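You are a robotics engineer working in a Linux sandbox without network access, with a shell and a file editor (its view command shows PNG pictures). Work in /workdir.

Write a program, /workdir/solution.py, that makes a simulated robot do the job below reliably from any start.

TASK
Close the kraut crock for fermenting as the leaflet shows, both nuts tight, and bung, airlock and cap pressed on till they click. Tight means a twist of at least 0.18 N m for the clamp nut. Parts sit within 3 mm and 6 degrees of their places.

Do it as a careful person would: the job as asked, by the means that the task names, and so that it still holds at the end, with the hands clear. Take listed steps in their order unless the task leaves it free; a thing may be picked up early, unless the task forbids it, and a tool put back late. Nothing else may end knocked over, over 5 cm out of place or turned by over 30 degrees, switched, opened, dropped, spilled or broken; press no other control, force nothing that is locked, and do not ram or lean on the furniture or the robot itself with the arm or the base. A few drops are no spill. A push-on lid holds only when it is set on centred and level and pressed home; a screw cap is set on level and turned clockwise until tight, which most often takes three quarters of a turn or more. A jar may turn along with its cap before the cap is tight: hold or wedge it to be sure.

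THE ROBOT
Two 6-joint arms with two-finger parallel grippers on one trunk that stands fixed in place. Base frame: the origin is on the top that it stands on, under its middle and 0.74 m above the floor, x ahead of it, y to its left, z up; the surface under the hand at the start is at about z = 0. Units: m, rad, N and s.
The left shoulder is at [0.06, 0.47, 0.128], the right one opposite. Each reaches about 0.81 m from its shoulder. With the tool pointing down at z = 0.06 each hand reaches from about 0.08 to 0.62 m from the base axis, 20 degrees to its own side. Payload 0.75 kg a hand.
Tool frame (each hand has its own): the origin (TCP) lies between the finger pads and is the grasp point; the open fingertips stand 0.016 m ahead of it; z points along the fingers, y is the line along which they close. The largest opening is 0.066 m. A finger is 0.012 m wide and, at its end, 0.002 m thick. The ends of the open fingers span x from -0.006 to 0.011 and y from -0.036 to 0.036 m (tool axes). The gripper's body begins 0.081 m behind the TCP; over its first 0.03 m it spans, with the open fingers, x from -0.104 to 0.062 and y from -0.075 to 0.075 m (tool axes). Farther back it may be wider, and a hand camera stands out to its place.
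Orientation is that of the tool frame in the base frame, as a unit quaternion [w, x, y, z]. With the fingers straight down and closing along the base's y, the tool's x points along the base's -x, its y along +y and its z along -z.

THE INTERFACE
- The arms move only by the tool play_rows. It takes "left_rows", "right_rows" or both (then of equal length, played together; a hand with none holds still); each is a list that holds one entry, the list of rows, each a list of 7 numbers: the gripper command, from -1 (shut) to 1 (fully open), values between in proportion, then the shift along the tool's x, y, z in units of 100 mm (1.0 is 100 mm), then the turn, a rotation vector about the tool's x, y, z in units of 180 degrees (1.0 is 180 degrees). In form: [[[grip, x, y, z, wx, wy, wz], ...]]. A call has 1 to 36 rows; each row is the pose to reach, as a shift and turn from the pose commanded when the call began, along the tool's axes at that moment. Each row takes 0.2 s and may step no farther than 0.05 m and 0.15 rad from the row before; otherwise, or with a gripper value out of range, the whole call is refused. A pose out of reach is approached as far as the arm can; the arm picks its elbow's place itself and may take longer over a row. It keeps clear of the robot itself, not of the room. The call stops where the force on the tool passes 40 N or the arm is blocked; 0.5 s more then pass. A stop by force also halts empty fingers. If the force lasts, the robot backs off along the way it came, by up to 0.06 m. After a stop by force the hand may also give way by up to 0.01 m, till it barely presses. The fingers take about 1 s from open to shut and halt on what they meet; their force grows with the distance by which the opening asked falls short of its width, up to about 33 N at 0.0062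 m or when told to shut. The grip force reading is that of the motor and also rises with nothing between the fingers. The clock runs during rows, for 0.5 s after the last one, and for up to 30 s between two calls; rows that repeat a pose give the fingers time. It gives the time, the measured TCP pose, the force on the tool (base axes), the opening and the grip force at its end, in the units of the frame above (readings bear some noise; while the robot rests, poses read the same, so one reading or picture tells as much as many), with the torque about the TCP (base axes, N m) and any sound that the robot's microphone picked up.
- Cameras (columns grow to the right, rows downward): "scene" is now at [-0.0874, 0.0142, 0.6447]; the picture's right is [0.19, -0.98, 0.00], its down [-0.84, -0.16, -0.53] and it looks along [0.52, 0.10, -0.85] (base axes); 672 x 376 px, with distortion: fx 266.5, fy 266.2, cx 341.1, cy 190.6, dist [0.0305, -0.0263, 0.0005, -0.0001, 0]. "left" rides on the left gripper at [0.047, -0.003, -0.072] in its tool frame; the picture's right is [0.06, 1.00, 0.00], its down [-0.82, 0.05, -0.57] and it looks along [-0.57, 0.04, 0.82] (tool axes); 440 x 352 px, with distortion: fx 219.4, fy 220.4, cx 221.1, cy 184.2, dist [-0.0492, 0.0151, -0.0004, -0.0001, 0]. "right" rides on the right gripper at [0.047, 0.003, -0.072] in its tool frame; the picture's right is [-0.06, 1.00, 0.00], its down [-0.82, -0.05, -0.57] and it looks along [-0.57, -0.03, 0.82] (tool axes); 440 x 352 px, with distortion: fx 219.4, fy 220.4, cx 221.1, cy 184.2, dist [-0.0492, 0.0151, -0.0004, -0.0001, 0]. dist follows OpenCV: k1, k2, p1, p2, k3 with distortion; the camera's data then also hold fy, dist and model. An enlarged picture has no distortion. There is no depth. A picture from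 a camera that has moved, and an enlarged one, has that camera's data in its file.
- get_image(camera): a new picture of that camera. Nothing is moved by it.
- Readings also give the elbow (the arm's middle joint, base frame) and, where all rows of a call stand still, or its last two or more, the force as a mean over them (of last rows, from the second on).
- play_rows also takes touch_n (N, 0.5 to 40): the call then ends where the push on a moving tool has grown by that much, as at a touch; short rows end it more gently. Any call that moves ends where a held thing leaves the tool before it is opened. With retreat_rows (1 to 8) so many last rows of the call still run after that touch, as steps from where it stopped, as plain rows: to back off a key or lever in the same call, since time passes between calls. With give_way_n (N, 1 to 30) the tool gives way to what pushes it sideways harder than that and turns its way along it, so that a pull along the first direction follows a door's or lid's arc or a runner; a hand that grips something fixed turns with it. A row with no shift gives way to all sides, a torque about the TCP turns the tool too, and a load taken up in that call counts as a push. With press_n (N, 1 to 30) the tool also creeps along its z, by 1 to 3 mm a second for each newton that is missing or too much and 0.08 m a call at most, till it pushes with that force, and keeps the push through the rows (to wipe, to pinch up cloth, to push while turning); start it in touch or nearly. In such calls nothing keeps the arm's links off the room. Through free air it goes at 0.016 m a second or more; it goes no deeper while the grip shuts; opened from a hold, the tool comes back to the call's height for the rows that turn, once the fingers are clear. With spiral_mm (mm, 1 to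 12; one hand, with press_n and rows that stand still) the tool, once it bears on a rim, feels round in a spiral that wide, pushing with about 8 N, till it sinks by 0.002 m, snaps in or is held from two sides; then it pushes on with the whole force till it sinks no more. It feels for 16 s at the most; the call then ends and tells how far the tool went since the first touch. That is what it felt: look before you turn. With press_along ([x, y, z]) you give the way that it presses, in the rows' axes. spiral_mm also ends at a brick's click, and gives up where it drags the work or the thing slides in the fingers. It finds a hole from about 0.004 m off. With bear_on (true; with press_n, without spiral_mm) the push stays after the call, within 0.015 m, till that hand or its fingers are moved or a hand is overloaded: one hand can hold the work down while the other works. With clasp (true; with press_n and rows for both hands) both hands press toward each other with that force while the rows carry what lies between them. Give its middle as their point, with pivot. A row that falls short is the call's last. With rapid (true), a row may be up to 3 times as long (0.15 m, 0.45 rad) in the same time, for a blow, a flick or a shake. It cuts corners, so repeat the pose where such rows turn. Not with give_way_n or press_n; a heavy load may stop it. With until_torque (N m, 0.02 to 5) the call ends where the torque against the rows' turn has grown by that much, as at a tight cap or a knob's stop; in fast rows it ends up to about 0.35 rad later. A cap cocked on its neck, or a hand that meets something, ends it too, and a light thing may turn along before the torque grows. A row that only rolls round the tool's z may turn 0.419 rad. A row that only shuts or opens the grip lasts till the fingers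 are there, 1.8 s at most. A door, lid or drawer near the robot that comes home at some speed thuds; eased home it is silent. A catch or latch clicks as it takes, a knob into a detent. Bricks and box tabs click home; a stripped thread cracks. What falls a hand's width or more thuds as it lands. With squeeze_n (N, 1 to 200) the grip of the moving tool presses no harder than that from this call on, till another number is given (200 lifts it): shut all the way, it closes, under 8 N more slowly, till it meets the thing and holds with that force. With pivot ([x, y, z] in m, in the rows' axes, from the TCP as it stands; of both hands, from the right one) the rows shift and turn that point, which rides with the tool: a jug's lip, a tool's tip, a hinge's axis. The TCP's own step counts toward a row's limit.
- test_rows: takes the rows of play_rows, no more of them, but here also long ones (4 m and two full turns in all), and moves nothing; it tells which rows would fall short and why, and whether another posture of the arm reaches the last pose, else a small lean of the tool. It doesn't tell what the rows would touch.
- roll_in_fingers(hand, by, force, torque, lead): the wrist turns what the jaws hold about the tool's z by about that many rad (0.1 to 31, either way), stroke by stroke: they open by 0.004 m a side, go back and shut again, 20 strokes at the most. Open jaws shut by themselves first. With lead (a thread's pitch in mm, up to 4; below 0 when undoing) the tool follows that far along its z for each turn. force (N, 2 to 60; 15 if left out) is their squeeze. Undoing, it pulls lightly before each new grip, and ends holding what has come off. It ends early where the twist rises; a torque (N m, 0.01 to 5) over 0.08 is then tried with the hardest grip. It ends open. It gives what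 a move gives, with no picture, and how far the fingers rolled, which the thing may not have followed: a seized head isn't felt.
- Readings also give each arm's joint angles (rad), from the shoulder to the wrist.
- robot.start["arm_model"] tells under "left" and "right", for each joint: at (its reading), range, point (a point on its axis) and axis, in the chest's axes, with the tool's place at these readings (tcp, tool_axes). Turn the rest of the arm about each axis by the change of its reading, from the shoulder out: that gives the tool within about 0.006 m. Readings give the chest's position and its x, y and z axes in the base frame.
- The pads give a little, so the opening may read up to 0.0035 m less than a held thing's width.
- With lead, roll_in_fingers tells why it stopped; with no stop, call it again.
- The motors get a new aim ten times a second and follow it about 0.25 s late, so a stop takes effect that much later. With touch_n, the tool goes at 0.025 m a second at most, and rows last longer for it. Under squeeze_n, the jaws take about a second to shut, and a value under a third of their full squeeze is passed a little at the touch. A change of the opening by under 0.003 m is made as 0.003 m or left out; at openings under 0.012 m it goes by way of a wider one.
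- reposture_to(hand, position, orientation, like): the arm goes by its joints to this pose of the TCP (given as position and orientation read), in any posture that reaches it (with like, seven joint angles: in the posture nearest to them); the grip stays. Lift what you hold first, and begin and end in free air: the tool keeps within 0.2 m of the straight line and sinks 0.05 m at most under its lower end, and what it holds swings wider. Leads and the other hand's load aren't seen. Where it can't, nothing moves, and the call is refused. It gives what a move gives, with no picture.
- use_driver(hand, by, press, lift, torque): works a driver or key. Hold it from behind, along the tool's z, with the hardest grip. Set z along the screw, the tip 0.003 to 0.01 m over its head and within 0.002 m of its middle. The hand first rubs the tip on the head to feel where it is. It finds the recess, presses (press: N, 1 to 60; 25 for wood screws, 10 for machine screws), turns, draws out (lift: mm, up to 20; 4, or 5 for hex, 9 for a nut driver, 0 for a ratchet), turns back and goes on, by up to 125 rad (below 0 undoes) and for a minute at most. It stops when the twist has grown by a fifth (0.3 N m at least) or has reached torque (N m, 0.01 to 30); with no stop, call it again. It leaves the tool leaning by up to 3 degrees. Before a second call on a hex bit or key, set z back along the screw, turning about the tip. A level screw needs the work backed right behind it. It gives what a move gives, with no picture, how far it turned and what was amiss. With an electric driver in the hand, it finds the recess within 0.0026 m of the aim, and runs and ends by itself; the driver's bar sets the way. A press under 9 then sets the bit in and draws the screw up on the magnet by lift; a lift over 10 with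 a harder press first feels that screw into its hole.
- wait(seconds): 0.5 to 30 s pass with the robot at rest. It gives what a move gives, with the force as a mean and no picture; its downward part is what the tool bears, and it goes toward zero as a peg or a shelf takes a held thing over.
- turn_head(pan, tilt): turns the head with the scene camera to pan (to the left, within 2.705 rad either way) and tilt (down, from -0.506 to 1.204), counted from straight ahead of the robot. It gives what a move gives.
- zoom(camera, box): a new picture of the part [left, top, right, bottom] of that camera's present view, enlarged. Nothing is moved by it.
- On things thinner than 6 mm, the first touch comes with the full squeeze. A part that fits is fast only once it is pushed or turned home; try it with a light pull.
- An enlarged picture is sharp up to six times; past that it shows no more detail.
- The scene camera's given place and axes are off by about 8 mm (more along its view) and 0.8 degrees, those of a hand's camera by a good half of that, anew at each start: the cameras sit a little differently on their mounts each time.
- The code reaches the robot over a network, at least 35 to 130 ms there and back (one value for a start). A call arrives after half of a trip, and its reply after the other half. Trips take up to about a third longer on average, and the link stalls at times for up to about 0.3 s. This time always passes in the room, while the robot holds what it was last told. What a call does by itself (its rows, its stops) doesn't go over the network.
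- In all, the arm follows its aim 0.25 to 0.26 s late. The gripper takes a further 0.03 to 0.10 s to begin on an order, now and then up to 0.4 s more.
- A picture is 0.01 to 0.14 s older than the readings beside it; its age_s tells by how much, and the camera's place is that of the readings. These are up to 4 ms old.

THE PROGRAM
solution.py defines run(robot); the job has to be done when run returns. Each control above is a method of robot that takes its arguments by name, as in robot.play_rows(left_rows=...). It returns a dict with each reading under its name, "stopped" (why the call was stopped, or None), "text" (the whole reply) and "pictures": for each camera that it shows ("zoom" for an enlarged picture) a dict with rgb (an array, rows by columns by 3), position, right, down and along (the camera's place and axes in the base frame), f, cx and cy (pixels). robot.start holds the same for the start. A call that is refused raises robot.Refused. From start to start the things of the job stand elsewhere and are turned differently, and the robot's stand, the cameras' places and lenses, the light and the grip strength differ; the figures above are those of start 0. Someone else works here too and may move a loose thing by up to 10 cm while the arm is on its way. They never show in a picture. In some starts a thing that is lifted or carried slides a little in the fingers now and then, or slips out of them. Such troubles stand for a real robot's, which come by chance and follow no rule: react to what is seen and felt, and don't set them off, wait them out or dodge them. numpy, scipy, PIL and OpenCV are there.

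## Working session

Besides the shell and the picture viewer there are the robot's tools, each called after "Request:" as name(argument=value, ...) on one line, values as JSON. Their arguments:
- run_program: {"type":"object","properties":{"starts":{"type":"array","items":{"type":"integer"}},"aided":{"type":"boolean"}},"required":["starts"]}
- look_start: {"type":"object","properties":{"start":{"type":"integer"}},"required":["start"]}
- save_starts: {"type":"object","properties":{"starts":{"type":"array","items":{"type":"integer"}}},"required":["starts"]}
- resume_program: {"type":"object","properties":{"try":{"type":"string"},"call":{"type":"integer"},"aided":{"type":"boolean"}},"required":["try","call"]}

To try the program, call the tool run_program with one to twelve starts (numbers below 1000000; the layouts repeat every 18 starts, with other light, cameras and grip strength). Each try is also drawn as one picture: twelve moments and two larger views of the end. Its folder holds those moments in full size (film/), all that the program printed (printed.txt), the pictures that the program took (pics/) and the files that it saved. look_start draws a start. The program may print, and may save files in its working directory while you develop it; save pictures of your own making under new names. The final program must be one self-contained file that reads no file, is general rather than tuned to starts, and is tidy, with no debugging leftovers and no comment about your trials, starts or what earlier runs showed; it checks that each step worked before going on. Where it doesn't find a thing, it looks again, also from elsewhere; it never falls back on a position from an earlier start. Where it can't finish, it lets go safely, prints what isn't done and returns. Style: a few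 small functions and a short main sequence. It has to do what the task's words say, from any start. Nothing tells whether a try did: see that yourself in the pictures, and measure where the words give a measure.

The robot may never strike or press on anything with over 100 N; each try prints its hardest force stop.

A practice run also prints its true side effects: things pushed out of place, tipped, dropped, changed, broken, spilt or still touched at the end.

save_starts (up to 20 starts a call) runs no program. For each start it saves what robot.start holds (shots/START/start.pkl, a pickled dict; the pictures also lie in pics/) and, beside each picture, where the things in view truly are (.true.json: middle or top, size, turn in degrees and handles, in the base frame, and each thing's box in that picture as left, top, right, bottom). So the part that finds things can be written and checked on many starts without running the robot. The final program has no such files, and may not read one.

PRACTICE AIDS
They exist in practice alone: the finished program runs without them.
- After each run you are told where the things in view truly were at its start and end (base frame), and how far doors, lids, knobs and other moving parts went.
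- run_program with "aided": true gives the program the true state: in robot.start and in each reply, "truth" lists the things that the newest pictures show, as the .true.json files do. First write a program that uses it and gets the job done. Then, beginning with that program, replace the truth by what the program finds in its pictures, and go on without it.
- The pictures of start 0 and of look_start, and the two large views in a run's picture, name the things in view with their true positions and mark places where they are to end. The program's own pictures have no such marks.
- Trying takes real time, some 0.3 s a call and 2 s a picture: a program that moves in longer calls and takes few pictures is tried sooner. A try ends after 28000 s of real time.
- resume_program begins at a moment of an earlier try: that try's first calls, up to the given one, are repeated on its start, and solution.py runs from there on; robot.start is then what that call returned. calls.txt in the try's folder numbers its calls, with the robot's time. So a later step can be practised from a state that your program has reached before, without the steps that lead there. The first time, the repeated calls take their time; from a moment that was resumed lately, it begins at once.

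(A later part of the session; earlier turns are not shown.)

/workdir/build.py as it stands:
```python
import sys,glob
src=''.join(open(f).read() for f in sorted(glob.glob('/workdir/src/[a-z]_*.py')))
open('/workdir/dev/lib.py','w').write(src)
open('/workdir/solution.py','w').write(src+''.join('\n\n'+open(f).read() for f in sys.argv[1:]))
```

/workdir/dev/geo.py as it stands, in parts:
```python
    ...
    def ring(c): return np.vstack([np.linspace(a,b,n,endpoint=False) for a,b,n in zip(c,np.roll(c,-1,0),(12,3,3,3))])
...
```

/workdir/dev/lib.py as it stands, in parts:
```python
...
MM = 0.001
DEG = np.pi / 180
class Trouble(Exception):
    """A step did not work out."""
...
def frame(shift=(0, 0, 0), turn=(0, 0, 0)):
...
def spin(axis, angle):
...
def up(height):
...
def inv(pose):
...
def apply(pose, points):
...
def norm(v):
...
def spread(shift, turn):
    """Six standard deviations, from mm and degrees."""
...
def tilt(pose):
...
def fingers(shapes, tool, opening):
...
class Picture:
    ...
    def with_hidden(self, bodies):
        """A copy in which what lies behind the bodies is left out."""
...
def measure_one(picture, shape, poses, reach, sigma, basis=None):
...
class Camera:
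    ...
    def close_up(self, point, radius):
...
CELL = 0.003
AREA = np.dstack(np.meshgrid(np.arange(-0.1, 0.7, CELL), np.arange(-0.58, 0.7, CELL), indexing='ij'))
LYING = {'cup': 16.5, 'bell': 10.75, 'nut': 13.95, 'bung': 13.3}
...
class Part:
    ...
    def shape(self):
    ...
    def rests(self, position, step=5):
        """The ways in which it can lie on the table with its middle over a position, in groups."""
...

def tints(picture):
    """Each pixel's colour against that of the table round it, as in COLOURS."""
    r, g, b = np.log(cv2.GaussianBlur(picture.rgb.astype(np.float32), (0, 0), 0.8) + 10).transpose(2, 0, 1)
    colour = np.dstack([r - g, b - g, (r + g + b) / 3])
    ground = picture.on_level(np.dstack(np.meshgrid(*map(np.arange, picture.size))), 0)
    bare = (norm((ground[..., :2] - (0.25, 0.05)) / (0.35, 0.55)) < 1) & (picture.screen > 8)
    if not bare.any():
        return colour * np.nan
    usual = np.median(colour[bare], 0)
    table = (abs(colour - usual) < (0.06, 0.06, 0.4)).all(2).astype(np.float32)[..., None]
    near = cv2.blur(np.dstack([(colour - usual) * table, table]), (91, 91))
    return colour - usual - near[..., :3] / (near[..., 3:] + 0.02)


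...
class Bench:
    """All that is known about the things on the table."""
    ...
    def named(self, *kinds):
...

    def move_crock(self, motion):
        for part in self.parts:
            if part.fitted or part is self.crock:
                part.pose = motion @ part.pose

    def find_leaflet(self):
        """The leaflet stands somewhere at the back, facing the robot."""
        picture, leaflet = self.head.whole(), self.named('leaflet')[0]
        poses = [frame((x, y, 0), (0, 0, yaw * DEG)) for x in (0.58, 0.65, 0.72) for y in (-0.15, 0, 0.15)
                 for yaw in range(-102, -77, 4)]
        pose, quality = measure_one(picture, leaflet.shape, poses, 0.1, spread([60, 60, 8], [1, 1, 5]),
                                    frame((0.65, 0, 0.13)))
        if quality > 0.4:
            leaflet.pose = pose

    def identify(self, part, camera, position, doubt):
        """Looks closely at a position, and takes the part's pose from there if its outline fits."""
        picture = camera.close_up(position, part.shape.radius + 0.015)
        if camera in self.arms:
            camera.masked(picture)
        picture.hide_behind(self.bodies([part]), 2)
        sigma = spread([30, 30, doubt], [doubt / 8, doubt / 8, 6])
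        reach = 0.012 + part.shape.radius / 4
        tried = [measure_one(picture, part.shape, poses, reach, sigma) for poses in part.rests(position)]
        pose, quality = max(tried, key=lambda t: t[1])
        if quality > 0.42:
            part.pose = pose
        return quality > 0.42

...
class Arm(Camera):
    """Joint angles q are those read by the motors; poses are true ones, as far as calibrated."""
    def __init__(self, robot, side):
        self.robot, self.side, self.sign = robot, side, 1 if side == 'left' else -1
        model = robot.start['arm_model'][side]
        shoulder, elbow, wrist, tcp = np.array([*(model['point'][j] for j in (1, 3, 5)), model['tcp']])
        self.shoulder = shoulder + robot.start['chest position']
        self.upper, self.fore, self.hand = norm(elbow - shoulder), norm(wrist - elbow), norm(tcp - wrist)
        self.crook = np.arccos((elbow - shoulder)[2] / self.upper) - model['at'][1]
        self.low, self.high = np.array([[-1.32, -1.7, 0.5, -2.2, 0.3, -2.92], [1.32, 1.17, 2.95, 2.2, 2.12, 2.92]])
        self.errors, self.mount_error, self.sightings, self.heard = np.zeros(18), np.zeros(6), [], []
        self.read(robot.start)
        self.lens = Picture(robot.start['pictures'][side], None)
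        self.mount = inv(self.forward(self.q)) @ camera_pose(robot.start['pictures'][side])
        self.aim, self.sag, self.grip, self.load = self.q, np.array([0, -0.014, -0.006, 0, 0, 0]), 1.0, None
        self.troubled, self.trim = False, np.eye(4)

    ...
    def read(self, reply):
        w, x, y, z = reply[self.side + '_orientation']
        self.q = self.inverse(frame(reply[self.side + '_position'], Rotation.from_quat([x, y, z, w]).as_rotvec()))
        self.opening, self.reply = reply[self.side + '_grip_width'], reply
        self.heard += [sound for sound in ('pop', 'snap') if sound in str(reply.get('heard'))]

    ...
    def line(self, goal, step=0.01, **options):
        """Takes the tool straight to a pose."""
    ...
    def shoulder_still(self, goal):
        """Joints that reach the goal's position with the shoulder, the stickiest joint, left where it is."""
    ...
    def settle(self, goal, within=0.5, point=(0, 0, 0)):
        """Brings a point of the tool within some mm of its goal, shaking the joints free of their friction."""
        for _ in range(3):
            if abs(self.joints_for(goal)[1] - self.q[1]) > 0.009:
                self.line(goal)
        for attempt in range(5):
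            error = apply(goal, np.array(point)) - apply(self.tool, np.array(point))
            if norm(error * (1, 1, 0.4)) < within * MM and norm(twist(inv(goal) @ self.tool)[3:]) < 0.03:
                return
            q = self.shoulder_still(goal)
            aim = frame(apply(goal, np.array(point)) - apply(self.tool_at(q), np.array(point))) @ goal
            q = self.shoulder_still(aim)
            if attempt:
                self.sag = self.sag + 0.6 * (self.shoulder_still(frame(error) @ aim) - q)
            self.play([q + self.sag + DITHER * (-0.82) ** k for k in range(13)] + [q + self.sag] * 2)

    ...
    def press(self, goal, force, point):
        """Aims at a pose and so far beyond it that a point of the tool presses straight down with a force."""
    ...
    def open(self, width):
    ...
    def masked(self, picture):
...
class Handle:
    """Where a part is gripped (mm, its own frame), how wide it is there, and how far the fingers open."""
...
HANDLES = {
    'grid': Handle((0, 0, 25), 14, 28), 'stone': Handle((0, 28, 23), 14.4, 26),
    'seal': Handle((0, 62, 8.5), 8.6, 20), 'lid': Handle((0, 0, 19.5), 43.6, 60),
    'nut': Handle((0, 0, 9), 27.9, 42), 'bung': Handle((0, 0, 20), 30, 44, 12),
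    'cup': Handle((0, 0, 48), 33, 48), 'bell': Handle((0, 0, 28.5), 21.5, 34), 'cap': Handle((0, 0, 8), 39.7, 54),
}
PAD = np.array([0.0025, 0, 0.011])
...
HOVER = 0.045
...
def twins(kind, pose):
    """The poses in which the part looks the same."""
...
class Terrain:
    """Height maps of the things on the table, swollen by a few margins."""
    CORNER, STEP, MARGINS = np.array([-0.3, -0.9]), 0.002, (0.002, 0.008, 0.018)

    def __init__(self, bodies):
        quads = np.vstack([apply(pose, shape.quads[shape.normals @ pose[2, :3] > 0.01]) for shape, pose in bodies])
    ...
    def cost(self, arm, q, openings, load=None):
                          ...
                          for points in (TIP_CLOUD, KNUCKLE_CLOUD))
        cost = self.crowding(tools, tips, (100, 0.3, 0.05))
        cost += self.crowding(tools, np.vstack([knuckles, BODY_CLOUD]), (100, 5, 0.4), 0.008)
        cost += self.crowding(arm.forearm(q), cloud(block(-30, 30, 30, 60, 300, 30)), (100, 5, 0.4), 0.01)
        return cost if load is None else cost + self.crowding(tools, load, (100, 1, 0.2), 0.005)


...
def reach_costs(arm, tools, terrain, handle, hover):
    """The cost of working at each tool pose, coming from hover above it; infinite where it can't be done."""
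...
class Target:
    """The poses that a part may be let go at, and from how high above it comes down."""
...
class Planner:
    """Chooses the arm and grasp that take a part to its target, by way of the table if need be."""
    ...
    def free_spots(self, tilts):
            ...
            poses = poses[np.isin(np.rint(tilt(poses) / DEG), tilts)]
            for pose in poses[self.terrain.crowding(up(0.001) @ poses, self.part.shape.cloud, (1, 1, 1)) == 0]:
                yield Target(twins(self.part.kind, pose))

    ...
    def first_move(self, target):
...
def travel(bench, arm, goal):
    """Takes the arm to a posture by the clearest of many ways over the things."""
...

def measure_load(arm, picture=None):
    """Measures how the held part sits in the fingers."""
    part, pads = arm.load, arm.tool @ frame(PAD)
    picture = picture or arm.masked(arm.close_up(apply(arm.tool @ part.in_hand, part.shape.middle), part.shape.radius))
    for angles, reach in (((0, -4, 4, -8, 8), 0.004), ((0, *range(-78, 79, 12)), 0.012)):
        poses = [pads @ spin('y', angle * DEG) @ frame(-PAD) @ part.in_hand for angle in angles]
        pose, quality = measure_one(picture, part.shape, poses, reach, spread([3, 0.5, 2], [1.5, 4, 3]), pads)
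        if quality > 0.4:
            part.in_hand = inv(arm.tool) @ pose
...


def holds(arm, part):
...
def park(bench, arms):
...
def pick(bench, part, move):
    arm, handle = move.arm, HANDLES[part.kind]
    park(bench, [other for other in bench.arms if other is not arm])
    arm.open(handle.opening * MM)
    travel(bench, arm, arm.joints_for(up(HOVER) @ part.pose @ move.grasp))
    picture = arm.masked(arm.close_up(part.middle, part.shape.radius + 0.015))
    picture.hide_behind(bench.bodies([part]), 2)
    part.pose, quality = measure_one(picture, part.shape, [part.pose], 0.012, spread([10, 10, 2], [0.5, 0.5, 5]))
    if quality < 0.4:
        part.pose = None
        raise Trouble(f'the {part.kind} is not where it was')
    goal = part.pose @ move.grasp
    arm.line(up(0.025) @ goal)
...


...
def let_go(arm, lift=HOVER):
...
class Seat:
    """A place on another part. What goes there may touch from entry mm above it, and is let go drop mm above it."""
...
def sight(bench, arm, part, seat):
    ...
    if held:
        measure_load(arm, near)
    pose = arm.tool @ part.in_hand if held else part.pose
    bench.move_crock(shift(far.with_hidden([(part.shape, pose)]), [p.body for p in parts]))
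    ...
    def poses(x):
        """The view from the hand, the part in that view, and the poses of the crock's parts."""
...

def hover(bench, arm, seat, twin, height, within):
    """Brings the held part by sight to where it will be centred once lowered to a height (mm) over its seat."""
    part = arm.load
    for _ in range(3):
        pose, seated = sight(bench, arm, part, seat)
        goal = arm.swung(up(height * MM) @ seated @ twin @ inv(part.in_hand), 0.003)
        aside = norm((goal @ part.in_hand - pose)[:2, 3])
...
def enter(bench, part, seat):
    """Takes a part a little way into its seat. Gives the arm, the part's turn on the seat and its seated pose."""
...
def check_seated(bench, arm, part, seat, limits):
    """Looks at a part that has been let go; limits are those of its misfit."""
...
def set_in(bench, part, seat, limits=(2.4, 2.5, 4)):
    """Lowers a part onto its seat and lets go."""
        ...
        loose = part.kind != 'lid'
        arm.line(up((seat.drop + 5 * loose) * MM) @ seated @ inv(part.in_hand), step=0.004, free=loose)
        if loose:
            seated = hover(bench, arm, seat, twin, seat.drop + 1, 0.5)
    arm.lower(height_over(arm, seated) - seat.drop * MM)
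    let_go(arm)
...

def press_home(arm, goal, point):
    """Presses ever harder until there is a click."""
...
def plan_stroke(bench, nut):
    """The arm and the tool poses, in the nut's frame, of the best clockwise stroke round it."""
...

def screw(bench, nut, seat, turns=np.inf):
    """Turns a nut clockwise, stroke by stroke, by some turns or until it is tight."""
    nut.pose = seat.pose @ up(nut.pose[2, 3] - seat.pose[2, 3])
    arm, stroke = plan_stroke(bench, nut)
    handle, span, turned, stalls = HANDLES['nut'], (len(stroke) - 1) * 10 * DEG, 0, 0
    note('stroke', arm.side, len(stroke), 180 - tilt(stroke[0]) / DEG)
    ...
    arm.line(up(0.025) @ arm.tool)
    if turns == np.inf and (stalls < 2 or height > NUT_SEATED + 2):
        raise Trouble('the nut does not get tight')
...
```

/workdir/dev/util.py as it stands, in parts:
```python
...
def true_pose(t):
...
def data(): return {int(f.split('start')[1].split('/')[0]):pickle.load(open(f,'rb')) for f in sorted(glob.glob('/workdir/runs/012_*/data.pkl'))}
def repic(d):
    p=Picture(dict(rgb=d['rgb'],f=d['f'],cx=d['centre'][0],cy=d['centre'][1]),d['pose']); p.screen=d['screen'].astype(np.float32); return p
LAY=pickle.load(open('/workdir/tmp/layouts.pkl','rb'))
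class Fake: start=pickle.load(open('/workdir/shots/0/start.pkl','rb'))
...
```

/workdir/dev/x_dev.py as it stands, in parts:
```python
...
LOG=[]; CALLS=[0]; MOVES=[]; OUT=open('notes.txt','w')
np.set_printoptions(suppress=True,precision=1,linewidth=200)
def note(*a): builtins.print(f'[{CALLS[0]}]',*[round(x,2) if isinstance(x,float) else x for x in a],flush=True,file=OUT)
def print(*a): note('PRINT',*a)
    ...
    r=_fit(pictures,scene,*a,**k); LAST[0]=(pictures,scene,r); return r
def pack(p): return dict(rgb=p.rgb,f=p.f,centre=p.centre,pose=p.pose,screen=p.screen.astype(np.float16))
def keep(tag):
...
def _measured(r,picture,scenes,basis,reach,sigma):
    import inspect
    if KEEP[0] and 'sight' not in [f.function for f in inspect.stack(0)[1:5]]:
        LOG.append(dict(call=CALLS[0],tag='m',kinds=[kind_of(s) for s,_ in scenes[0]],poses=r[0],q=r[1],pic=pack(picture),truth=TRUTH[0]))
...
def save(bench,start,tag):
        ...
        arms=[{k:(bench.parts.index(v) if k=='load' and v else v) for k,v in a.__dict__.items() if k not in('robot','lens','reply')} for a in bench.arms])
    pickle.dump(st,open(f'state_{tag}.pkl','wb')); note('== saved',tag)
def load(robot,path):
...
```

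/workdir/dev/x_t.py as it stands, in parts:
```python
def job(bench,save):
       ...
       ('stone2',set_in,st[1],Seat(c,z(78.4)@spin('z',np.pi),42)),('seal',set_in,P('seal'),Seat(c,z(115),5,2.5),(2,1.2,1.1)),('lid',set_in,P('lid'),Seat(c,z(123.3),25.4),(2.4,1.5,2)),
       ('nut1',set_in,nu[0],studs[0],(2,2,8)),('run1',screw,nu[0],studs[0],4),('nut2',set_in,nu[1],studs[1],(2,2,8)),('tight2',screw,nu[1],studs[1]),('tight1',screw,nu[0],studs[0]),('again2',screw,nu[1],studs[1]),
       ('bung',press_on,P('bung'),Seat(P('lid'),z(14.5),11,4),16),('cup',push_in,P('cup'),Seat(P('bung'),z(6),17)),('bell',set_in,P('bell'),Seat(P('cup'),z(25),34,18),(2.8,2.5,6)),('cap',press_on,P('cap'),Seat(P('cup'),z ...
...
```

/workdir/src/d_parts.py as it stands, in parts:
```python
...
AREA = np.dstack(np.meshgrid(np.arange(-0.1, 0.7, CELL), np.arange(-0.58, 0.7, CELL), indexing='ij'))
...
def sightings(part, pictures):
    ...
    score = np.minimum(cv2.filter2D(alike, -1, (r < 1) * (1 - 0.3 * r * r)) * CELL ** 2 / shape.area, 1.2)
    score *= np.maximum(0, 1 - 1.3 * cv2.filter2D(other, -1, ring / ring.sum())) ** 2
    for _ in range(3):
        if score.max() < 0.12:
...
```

```bash
cd /workdir && cp -r src tmp/src_v2 && python3 - <<'E'
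import re
def sub(f,a,b):
    s=open(f).read(); assert s.count(a)==1,(f,a,s.count(a)); open(f,'w').write(s.replace(a,b))
f='src/d_parts.py'
sub(f,'''def tints(picture):''','''def locate(picture, part, groups, reach, sigma):
    """The best fit of a part from groups of poses, and its quality. What lies on its side is tried end for end."""
    tried = [measure_one(picture, part.shape, poses, reach, sigma) for poses in groups]
    pose = max(tried, key=lambda found: found[1])[0]
    if 1 < tilt(pose) < 2.1:
        waist = np.array([0, 0, 0.0384]) if part.kind == 'cup' else part.shape.middle
        swapped = pose @ frame(waist) @ spin('y', np.pi) @ frame(-waist)
        tried.append(measure_one(picture, part.shape, [swapped], reach, sigma))
    return max(tried, key=lambda found: found[1])


def tints(picture):''')
sub(f,'''        reach = 0.012 + part.shape.radius / 4
        tried = [measure_one(picture, part.shape, poses, reach, sigma) for poses in part.rests(position)]
        pose, quality = max(tried, key=lambda t: t[1])
''','''        pose, quality = locate(picture, part, part.rests(position), 0.012 + part.shape.radius / 4, sigma)
''')
sub(f,"np.arange(-0.1, 0.7, CELL)","np.arange(0.02, 0.7, CELL)")
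f='src/e_arm.py'
sub(f,"self.heard += [sound for sound in ('pop', 'snap') if sound in str(reply.get('heard'))]",
      "self.clicks += str(reply.get('heard')).count('snap') - str(reply.get('heard')).count('pop')")
sub(f,"self.errors, self.mount_error, self.sightings, self.heard = np.zeros(18), np.zeros(6), [], []",
      "self.errors, self.mount_error, self.sightings, self.clicks = np.zeros(18), np.zeros(6), [], 0")
sub(f,'''                self.line(goal)
        for attempt in range(5):''','''                self.line(goal)
        sag = self.sag
        for attempt in range(5):''')
sub(f,'''                self.sag = self.sag + 0.6 * (self.shoulder_still(frame(error) @ aim) - q)
''','''                self.sag = np.clip(self.sag + 0.6 * (self.shoulder_still(frame(error) @ aim) - q), sag - 0.01, sag + 0.01)
''')
f='src/f_plan.py'
sub(f,"'stone': Handle((0, 28, 23), 14.4, 26)","'stone': Handle((0, 28, 23), 14.4, 22)")
sub(f,"0.002, (0.002, 0.008, 0.018)","0.002, (0, 0.002, 0.008, 0.018)")
sub(f,"(100, 0.3, 0.05)","(100, 1.5, 0.3, 0.05)")
sub(f,"BODY_CLOUD]), (100, 5, 0.4), 0.008)","BODY_CLOUD]), (100, 100, 5, 0.4), 0.008)")
sub(f,"(100, 5, 0.4), 0.01)","(100, 100, 5, 0.4), 0.01)")
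sub(f,"(100, 1, 0.2), 0.005)","(100, 100, 1, 0.2), 0.005)")
sub(f,"self.part.shape.cloud, (1, 1, 1))","self.part.shape.cloud, (1, 1, 1, 1))")
f='src/g_handling.py'
sub(f,'''def measure_load(arm, picture=None):
    """Measures how the held part sits in the fingers."""
    part, pads = arm.load, arm.tool @ frame(PAD)
    picture = picture or arm.masked(arm.close_up(apply(arm.tool @ part.in_hand, part.shape.middle), part.shape.radius))
    for angles, reach in (((0, -4, 4, -8, 8), 0.004), ((0, *range(-78, 79, 12)), 0.012)):
''','''def measure_load(arm, picture=None):
    """Measures how the held part sits in the fingers."""
    part, pads = arm.load, arm.tool @ frame(PAD)
    if not holds(arm, part):
        raise Trouble(f'the {part.kind} has slipped out')
    picture = picture or arm.masked(arm.close_up(apply(arm.tool @ part.in_hand, part.shape.middle), part.shape.radius))
    for angles, reach, enough in (((0, -4, 4, -8, 8), 0.004, 0.45), ((0, *range(-78, 79, 12)), 0.012, 0.52)):
''')
sub(f,'''        if quality > 0.4:
            part.in_hand = inv(arm.tool) @ pose
            return
    raise Trouble(f'the {part.kind} is not seen in the fingers')
''','''        if quality > enough:
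            part.in_hand = inv(arm.tool) @ pose
            return
''')
sub(f,'''    part.pose, quality = measure_one(picture, part.shape, [part.pose], 0.012, spread([10, 10, 2], [0.5, 0.5, 5]))
    if quality < 0.4:
        part.pose = None
        raise Trouble(f'the {part.kind} is not where it was')
''','''    pose, quality = locate(picture, part, [[part.pose]], 0.012, spread([10, 10, 2], [0.5, 0.5, 5]))
    reversed_, part.pose = pose[:3, 2] @ part.pose[:3, 2] < 0, pose if quality > 0.4 else None
    if part.pose is None or reversed_:
        raise Trouble(f'the {part.kind} is not where it was')
''')
f='src/h_fitting.py'
sub(f,"        measure_load(arm, near)\n","        measure_load(arm, near.with_hidden([p.body for p in parts]))\n")
sub(f,'''def hover(bench, arm, seat, twin, height, within):
    """Brings the held part by sight to where it will be centred once lowered to a height (mm) over its seat."""
''','''def hover(bench, arm, seat, twin, height, within, clearance=3):
    """Brings the held part by sight to a clearance from which lowering centres it at a height (mm) over its seat."""
''')
sub(f,"inv(part.in_hand), 0.003)","inv(part.in_hand), clearance * MM)")
sub(f,'''        arm.line(up((seat.drop + 5 * loose) * MM) @ seated @ inv(part.in_hand), step=0.004, free=loose)
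        if loose:
            seated = hover(bench, arm, seat, twin, seat.drop + 1, 0.5)
''','''        arm.line(up((seat.drop + 11 * loose) * MM) @ seated @ inv(part.in_hand), step=0.004, free=loose)
        if loose:
            seated = hover(bench, arm, seat, twin, seat.drop + 1, 0.5, 8)
''')
s=open(f).read()
s=s[:s.index('def press_home')]+'''def press_home(bench, arm, goal, point):
    """Presses ever harder until there is a click."""
    for force in (0, 6, 10, 14, 18, 22, 25):
        if not arm.press(goal, force, point) or (force >= 14 and bench.clicks() > 0):
            break
    arm.line(arm.tool, free=False)


def check_clicked(bench, part):
    part.fitted = bench.clicks() > 0
    if not part.fitted:
        raise Trouble(f'the {part.kind} did not click')
    for arm in bench.arms:
        arm.clicks = 0


def push_in(bench, part, seat):
    """Pushes a held part into its seat till it clicks."""
    arm, _, seated = enter(bench, part, seat)
    press_home(bench, arm, seated @ inv(part.in_hand), part.in_hand[:3, 3])
    let_go(arm)
    check_seated(bench, arm, part, seat, (2.4, 2, 4))
    check_clicked(bench, part)


def press_on(bench, part, seat, opening):
    """Sets a part on its seat, and presses on its top with the fingertips till it clicks."""
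    arm = set_in(bench, part, seat, (2.4, 7, 8))
    for _ in range(3):
        arm.open(opening * MM)
        goal, tip = arm.tool, np.array([3.2 - 5 * np.tanh(arm.tool[2, 0] / 0.05), 0, 16]) * MM
        goal[:3, 3] += apply(seat.pose, part.shape.middle * 2) - apply(goal, tip)
        arm.line(up(0.016) @ goal)
        arm.settle(up(0.012) @ goal, 0.8, tip)
        press_home(bench, arm, goal, tip)
        arm.line(up(HOVER) @ goal)
        arm.open(HANDLES[part.kind].opening * MM)
        check_seated(bench, arm, part, seat, (2.4, 2, 4) if bench.clicks() > 0 else (2.4, 7, 8))
        if bench.clicks() > 0:
            break
    check_clicked(bench, part)


'''
open(f,'w').write(s)
f='src/d_parts.py'
sub(f,'''    def move_crock(self, motion):''','''    def clicks(self):
        """Push fits heard going home, less those heard coming loose."""
        return sum(arm.clicks for arm in self.arms)

    def move_crock(self, motion):''')
f='src/i_nuts.py'
sub(f,'''def screw(bench, nut, seat, turns=np.inf):
    """Turns a nut clockwise, stroke by stroke, by some turns or until it is tight."""
''','''def screw(bench, nut, seat, turns=np.inf):
    """Sets a nut on its stud if need be, and turns it clockwise, stroke by stroke, by some turns or until it is tight."""
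    if not nut.fitted:
        set_in(bench, nut, seat, (2, 2, 8))
''')
sub(f,"    arm.open(handle.opening * MM)\n    travel(","    park(bench, [other for other in bench.arms if other is not arm])\n    arm.open(handle.opening * MM)\n    travel(")
sub(f,"NUT_SEATED + 2)","NUT_SEATED + 2.5)")
f='dev/x_t.py'
sub(f,"('nut1',set_in,nu[0],studs[0],(2,2,8)),('run1',screw,nu[0],studs[0],4),('nut2',set_in,nu[1],studs[1],(2,2,8)),","('run1',screw,nu[0],studs[0],4),")
E
python3 build.py dev/x_dev.py dev/x_t.py
cat > tmp/p1.py <<'E'
import sys; sys.path.insert(0,'dev')
from util import *
import lib
def mkbench(k,seed=0):
    arms=[Arm(Fake,s) for s in('left','right')]
    b=Bench(None,arms); rng=np.random.default_rng(seed)
    for a in arms: a.errors[:6]=rng.normal(size=6)*1.5*DEG*(seed>0)
    for t in LAY[k]:
        n,T=true_pose(t)
        p=[p for p in b.named(n) if p.pose is None][0]; p.pose=T
    return b
def seats(b):
    c=b.crock; z=lambda h:up(h*MM); st=b.named('stone'); P=lambda k:b.named(k)[0]; nu=b.named('nut')
    return [(P('grid'),Seat(c,z(74.6),45.5)),(st[0],Seat(c,z(78.4),42)),(st[1],Seat(c,z(78.4)@spin('z',np.pi),42)),(P('seal'),Seat(c,z(115),5,2.5)),(P('lid'),Seat(c,z(123.3),25.4)),
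      *[(n,Seat(c,frame((x*MM,0,.1405)),8.2)) for n,x in zip(nu,(80,-80))],(P('bung'),Seat(P('lid'),z(14.5),11,4)),(P('cup'),Seat(P('bung'),z(6),17)),(P('bell'),Seat(P('cup'),z(25),34,18)),(P('cap'),Seat(P('cup'),z(52),7,4))]
if __name__=='__main__':
  for k in map(int,sys.argv[2:]):
    b=mkbench(k,int(sys.argv[1])*(k+1)); out=[]; t0=time.time()
    for part,seat in seats(b):
        if part.pose is None: part.pose=seat.pose; out.append(part.kind+' hidden'); continue
        s=part.kind[:3]+':'
        tg=Target(twins(part.kind,seat.pose@up(seat.drop*MM)),(seat.entry-seat.drop+14)*MM,2.0)
        for i in range(4):
            try: pl=Planner(b,part); m=pl.first_move(tg)
            except Trouble as e: s+=' FAIL '+str(e); break
            tool=part.pose@m.grasp
            c=reach_costs(m.arm,m.target.poses@m.grasp,pl.terrain,pl.handle,m.target.hover)
            P=m.target.poses[c.argmin()]
            s+=' %s%d>%d(%.1f)'%(m.arm.side[0],180-tilt(tool)/DEG+.5,180-tilt(P@m.grasp)/DEG+.5,m.cost)
            part.pose=P
            if m.target is tg: break
        part.pose=seat.pose
        if part.kind=='nut':
            try: a,st=plan_stroke(b,part); s+=' [%s %d/%d]'%(a.side[0],len(st)*10-10,180.5-tilt(st[0])/DEG)
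            except Trouble: s+=' NOSTROKE'
        out.append(s)
    print(k,'%.0fs'%(time.time()-t0),'|'.join(out),flush=True)
E
python3 - <<'E'
import sys; sys.path.insert(0,'/workdir/dev')
from util import *
P=np.array([t['centre'] for k in range(18) for t in LAY[k] if 'leaflet' not in t['name']]); print(P.min(0),P.max(0))
E
(python3 tmp/p1.py 1 0 1 2 3 4 5 6 7 8 > tmp/o1 & python3 tmp/p1.py 1 9 10 11 12 13 14 15 16 17 > tmp/o2; wait; cat tmp/o1 tmp/o2)
```

```text
[-0.003 -0.459  0.004] [0.568 0.573 0.075]
0 15s gri: l0>0(0.1)|sto: l10>10(0.4)|sto: l0>0(0.6)|sea: l0>0(0.6)|lid: r0>0(1.8) l10>10(0.3)|nut: l20>20(1.7) [l 310/0]|nut: l10>10(0.4) [l 310/0]|bun: r0>0(1.9) l10>10(0.4)|cup: r28>20(9.5) r50>40(5.4)|bel: l10>10(0.4)|cap: r0>0(2.8) l10>10(1.3)
1 20s gri: l0>0(1.0)|sto: l0>0(1.1)|sto: l10>10(0.8)|sea: l0>0(0.6)|lid: r30>30(3.9) l10>10(0.3)|nut: l0>0(0.1) [l 310/0]|nut: l20>20(1.3) [l 90/25]|bun: l10>10(0.4)|cup: r0>0(7.3) l50>40(5.4)|bel: r0>0(2.9) l20>20(1.4)|cap: l20>20(2.2)
2 12s gri: l20>20(2.3)|sto: l10>10(0.5)|sto: l10>10(0.5)|sea: l0>0(0.6)|lid: r20>20(1.1)|nut: l20>20(1.2) [r 310/0]|nut: l0>0(0.1) [l 310/0]|bun: r20>20(1.2)|cup: r10>0(7.3) r50>40(5.4)|bel: l20>20(2.0)|cap: r10>10(3.1) l10>10(1.4)
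3 16s gri: l0>0(0.1)|sto: l20>20(3.7) l10>10(0.9)|sto: l0>0(0.6)|sea: l0>0(0.6)|lid: r10>10(2.2) l0>0(0.3)|nut: r30>30(7.9) [r 120/15]|nut: l0>0(0.2) [l 310/0]|bun: r0>0(2.0) l0>0(0.4)|cup: l15>15(7.8) l50>40(5.4)|bel: r0>0(2.4) l10>10(0.8)|cap: r0>0(2.7) l10>10(1.0)
4 10s gri: l0>0(0.0)|sto: l10>10(0.5)|sto: l10>10(3.5) l0>0(0.9)|sea: l0>0(0.6)|lid: r20>20(1.1)|nut: r20>20(1.5) [l 310/0]|nut: r20>20(1.3) [l 120/15]|bun: r20>20(1.4)|cup: r45>45(6.3)|bel: r20>20(2.9) l10>10(0.6)|cap: r20>20(2.2)
5 11s gri: l0>0(3.5) r20>20(2.0)|sto: l30>30(4.2)|sto: l0>0(4.1) r20>20(2.5)|sea: l10>10(1.8)|lid: r20>20(1.2)|nut: r0>0(0.5) [r 310/0]|nut: l30>30(2.6) [l 70/35]|bun: r20>20(1.2)|cup: r0>0(7.0) r50>40(5.4)|bel: r30>30(3.1)|cap: r20>20(2.4)
6 14s gri: l10>10(1.2)|sto: l0>0(0.8)|sto: l10>10(2.1)|sea: l0>0(0.6)|lid: r10>10(2.0) l10>10(0.3)|nut: l0>0(0.1) [l 310/0]|nut: l20>20(1.9) [l 90/30]|bun: l10>10(0.4)|cup: r5>5(7.1) l50>40(5.4)|bel: r0>0(2.9) l20>20(1.4)|cap: r0>0(3.2) l20>20(1.7)
7 11s gri: l0>0(0.0)|sto: l0>0(0.7)|sto: l10>10(0.5)|sea: l0>0(0.6)|lid: r0>0(2.7) l20>20(1.1)|nut: l0>0(0.5) [l 310/0]|nut: l0>0(0.1) [l 310/0]|bun: r0>0(1.7) l0>0(0.1)|cup: l51>40(6.0)|bel: r0>0(1.7) l0>0(0.1)|cap: r10>10(2.4) l0>0(0.6)
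8 16s gri: r0>0(0.3)|sto: l0>0(2.5) r10>10(0.9)|sto: l10>10(2.3) r10>10(0.5)|sea: l0>0(2.2) r0>0(0.6)|lid: r0>0(0.0)|nut: r0>0(0.1) [r 310/0]|nut: r20>20(1.2) [l 110/15]|bun: r0>0(0.1)|cup: r25>15(8.8) l50>40(5.4)|bel: r10>10(0.7)|cap: r10>10(1.5)
9 19s gri: l0>0(0.3)|sto: l10>10(0.6)|sto: l10>10(0.5)|sea: l0>0(0.6)|lid: r0>0(2.0) l0>0(0.1)|nut: l10>10(0.6) [r 110/10]|nut: l0>0(0.4) [l 310/0]|bun: r40>40(4.8) l0>0(0.2)|cup: r11>5(7.5) r50>40(5.4)|bel: r0>0(2.0) l10>10(0.4)|cap: l20>20(2.1)
10 16s gri: l10>10(1.6)|sto: l10>10(0.5)|sto: l10>10(0.5)|sea: l0>0(0.6)|lid: r0>0(1.6) l0>0(0.0)|nut: r0>0(1.7) l0>0(0.1) [l 310/0]|nut: l10>10(0.4) [l 130/10]|bun: l20>20(1.6)|cup: r18>15(8.2) l50>40(5.4)|bel: r10>10(1.9) l0>0(0.1)|cap: r0>0(2.1) l0>0(0.6)
11 12s gri: l30>30(3.5) l0>0(0.0)|sto: l10>10(0.5)|sto: l10>10(0.5)|sea: l0>0(0.6)|lid: r30>30(2.5)|nut: r20>20(1.8) [l 130/10]|nut: l0>0(0.1) [l 310/0]|bun: l20>20(1.7)|cup: r40>50(6.0)|bel: r0>0(1.9) l0>0(0.2)|cap: r20>20(3.3) l0>0(0.8)
12 10s gri: l20>20(2.3)|sto: l10>10(0.4)|sto: l0>0(0.7)|sea: l0>0(0.6)|lid: r0>0(2.1) l10>10(0.5)|nut: l20>20(1.8) [l 130/10]|nut: l0>0(0.1) [l 310/0]|bun: r0>0(1.8) l0>0(0.2)|cup: r40>50(7.3)|bel: l0>0(0.4)|cap: r0>0(2.3) l0>0(0.7)
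13 13s gri: l0>0(0.4)|sto: l10>10(0.5)|sto: l0>0(0.7)|sea: l0>0(0.6)|lid: r10>10(2.1) l10>10(0.3)|nut: r30>30(2.9) [r 110/5]|nut hidden|bung hidden|cup: r5>5(7.3) l50>40(5.4)|bel: r0>0(3.1) l20>20(1.4)|cap: r0>0(2.7) l10>10(1.1)
14 17s gri: l20>20(2.1)|sto: l10>10(0.9)|sto: l0>0(2.6) r0>0(0.9)|sea: l0>0(0.7)|lid: r0>0(0.2)|nut: r20>20(1.4) [r 80/20]|nut: r30>30(3.4) [r 310/0]|bun: l20>20(1.3)|cup: r20>20(8.2) l50>40(5.4)|bel: r40>40(5.3)|cap: r10>10(1.1)
15 9s gri: l20>20(2.2)|sto: l0>0(2.8) r10>10(1.1)|sto: l10>10(0.9)|sea: l0>0(0.7)|lid: r10>10(0.3)|nut: r0>0(0.2) [r 310/0]|nut: r10>10(1.9) l0>0(0.1) [l 310/0]|bun: r10>10(0.7)|cup: r46>45(6.4)|bel: r20>20(1.4)|cap: r20>20(1.7)
16 10s gri: l40>40(5.1) r0>0(0.2)|sto: r10>10(1.1)|sto: l0>0(2.5) r0>0(0.8)|sea: l0>0(2.3) r0>0(0.8)|lid: r0>0(0.0)|nut: l0>0(1.8) r0>0(0.2) [r 310/0]|nut: r10>10(0.8) [r 130/15]|bun: r0>0(0.4)|cup: l48>45(6.9)|bel: r30>30(3.5)|cap: r10>10(1.0)
17 8s gri: l0>0(0.5)|sto: l0>0(0.7)|sto: l0>0(0.7)|sea: l0>0(0.6)|lid: r10>10(0.3)|nut: r10>10(0.5) [r 310/0]|nut: r30>30(2.6) [l 310/0]|bun: r10>10(0.4)|cup: r48>45(7.0)|bel: r20>20(1.4)|cap: r20>20(1.7)
```

```bash
cd /workdir && python3 - <<'E'
import sys; sys.path.insert(0,'/workdir/dev')
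from util import *
for k in range(18):
    for t in LAY[k]:
        c=np.array(t['centre'])
        if c[0]<.1 or norm(c[:2])<.17: print(k,t['name'],c)
E
```

```text
0 clamp nut [0.069 0.177 0.008]
0 airlock cup [0.155 0.061 0.017]
1 clamp nut [0.153 0.05  0.008]
3 clamp nut [ 0.088 -0.082  0.008]
4 clamp nut [ 0.126 -0.105  0.008]
7 clamp nut [0.16  0.029 0.008]
8 clamp nut [ 0.091 -0.28   0.008]
10 pressing grid [0.097 0.207 0.019]
10 rubber bung [ 0.142 -0.063  0.012]
10 airlock cup [ 0.093 -0.141  0.017]
11 dust cap [ 0.093 -0.167  0.006]
12 pressing grid [0.083 0.199 0.019]
12 clamp nut [0.113 0.055 0.008]
13 clamp nut [ 0.095 -0.01   0.008]
14 pressing grid [0.092 0.17  0.019]
14 airlock bell [-0.003 -0.298  0.015]
14 clamp nut [ 0.026 -0.248  0.008]
14 rubber bung [ 0.16  -0.005  0.012]
15 pressing grid [0.136 0.048 0.019]
15 airlock bell [ 0.097 -0.239  0.015]
16 pressing grid [0.02  0.155 0.019]
16 airlock bell [ 0.027 -0.227  0.015]
16 airlock cup [0.148 0.004 0.017]
```

```bash
cd /workdir && df -h . | tail -1; du -sh runs/029_start7/* | sort -h | tail -5; python3 - <<'E'
def sub(f,a,b):
    s=open(f).read(); assert s.count(a)==1,(f,a,s.count(a)); open(f,'w').write(s.replace(a,b))
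f='src/d_parts.py'
sub(f,"np.arange(0.02, 0.7, CELL)","np.arange(-0.1, 0.7, CELL)")
sub(f,"ring / ring.sum())) ** 2\n","ring / ring.sum())) ** 2 * (norm(AREA) > 0.075)\n")
f='dev/x_dev.py'
sub(f,"def pack(p): return dict(rgb=p.rgb,f=p.f,centre=p.centre,pose=p.pose,screen=p.screen.astype(np.float16))",
"def pack(p): return dict(jpg=cv2.imencode('.jpg',p.rgb,[cv2.IMWRITE_JPEG_QUALITY,97,cv2.IMWRITE_JPEG_SAMPLING_FACTOR,cv2.IMWRITE_JPEG_SAMPLING_FACTOR_444])[1],f=p.f,centre=p.centre,pose=p.pose,png=cv2.imencode('.png',(p.screen*2000).astype(np.uint16))[1])")
sub(f,"    if KEEP[0] and 'sight' not in","    if 'sight' not in")
sub(f,"def note(*a): builtins.print(f'[{CALLS[0]}]',","T0=time.time()\ndef note(*a): builtins.print(f'[{CALLS[0]}]',")
sub(f,"note('== saved',tag)","note('== saved',tag,'%.0f s'%(time.time()-T0),'cpu %.0f'%time.process_time())\n    pickle.dump(dict(log=LOG,moves=MOVES),open('log.pkl','wb'))")
f='dev/util.py'
sub(f,"def repic(d):\n","def repic(d):\n    if 'jpg' in d: d=dict(d,rgb=cv2.imdecode(d['jpg'],1),screen=cv2.imdecode(d['png'],-1)/2000)\n")
E
python3 build.py dev/x_dev.py dev/x_t.py; python3 -c "
import cv2; print(cv2.__version__, hasattr(cv2,'IMWRITE_JPEG_SAMPLING_FACTOR'))"; rm -rf runs/00* runs/01[013-9]*; du -sh runs
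```

```text
/dev/vda        252G  4.3G   77G   6% /
1.7M	runs/029_start7/state_tight1.pkl
1.7M	runs/029_start7/state_tight2.pkl
2.6M	runs/029_start7/film
91M	runs/029_start7/pics
202M	runs/029_start7/log.pkl
4.12.0 True
1.7G	runs
```

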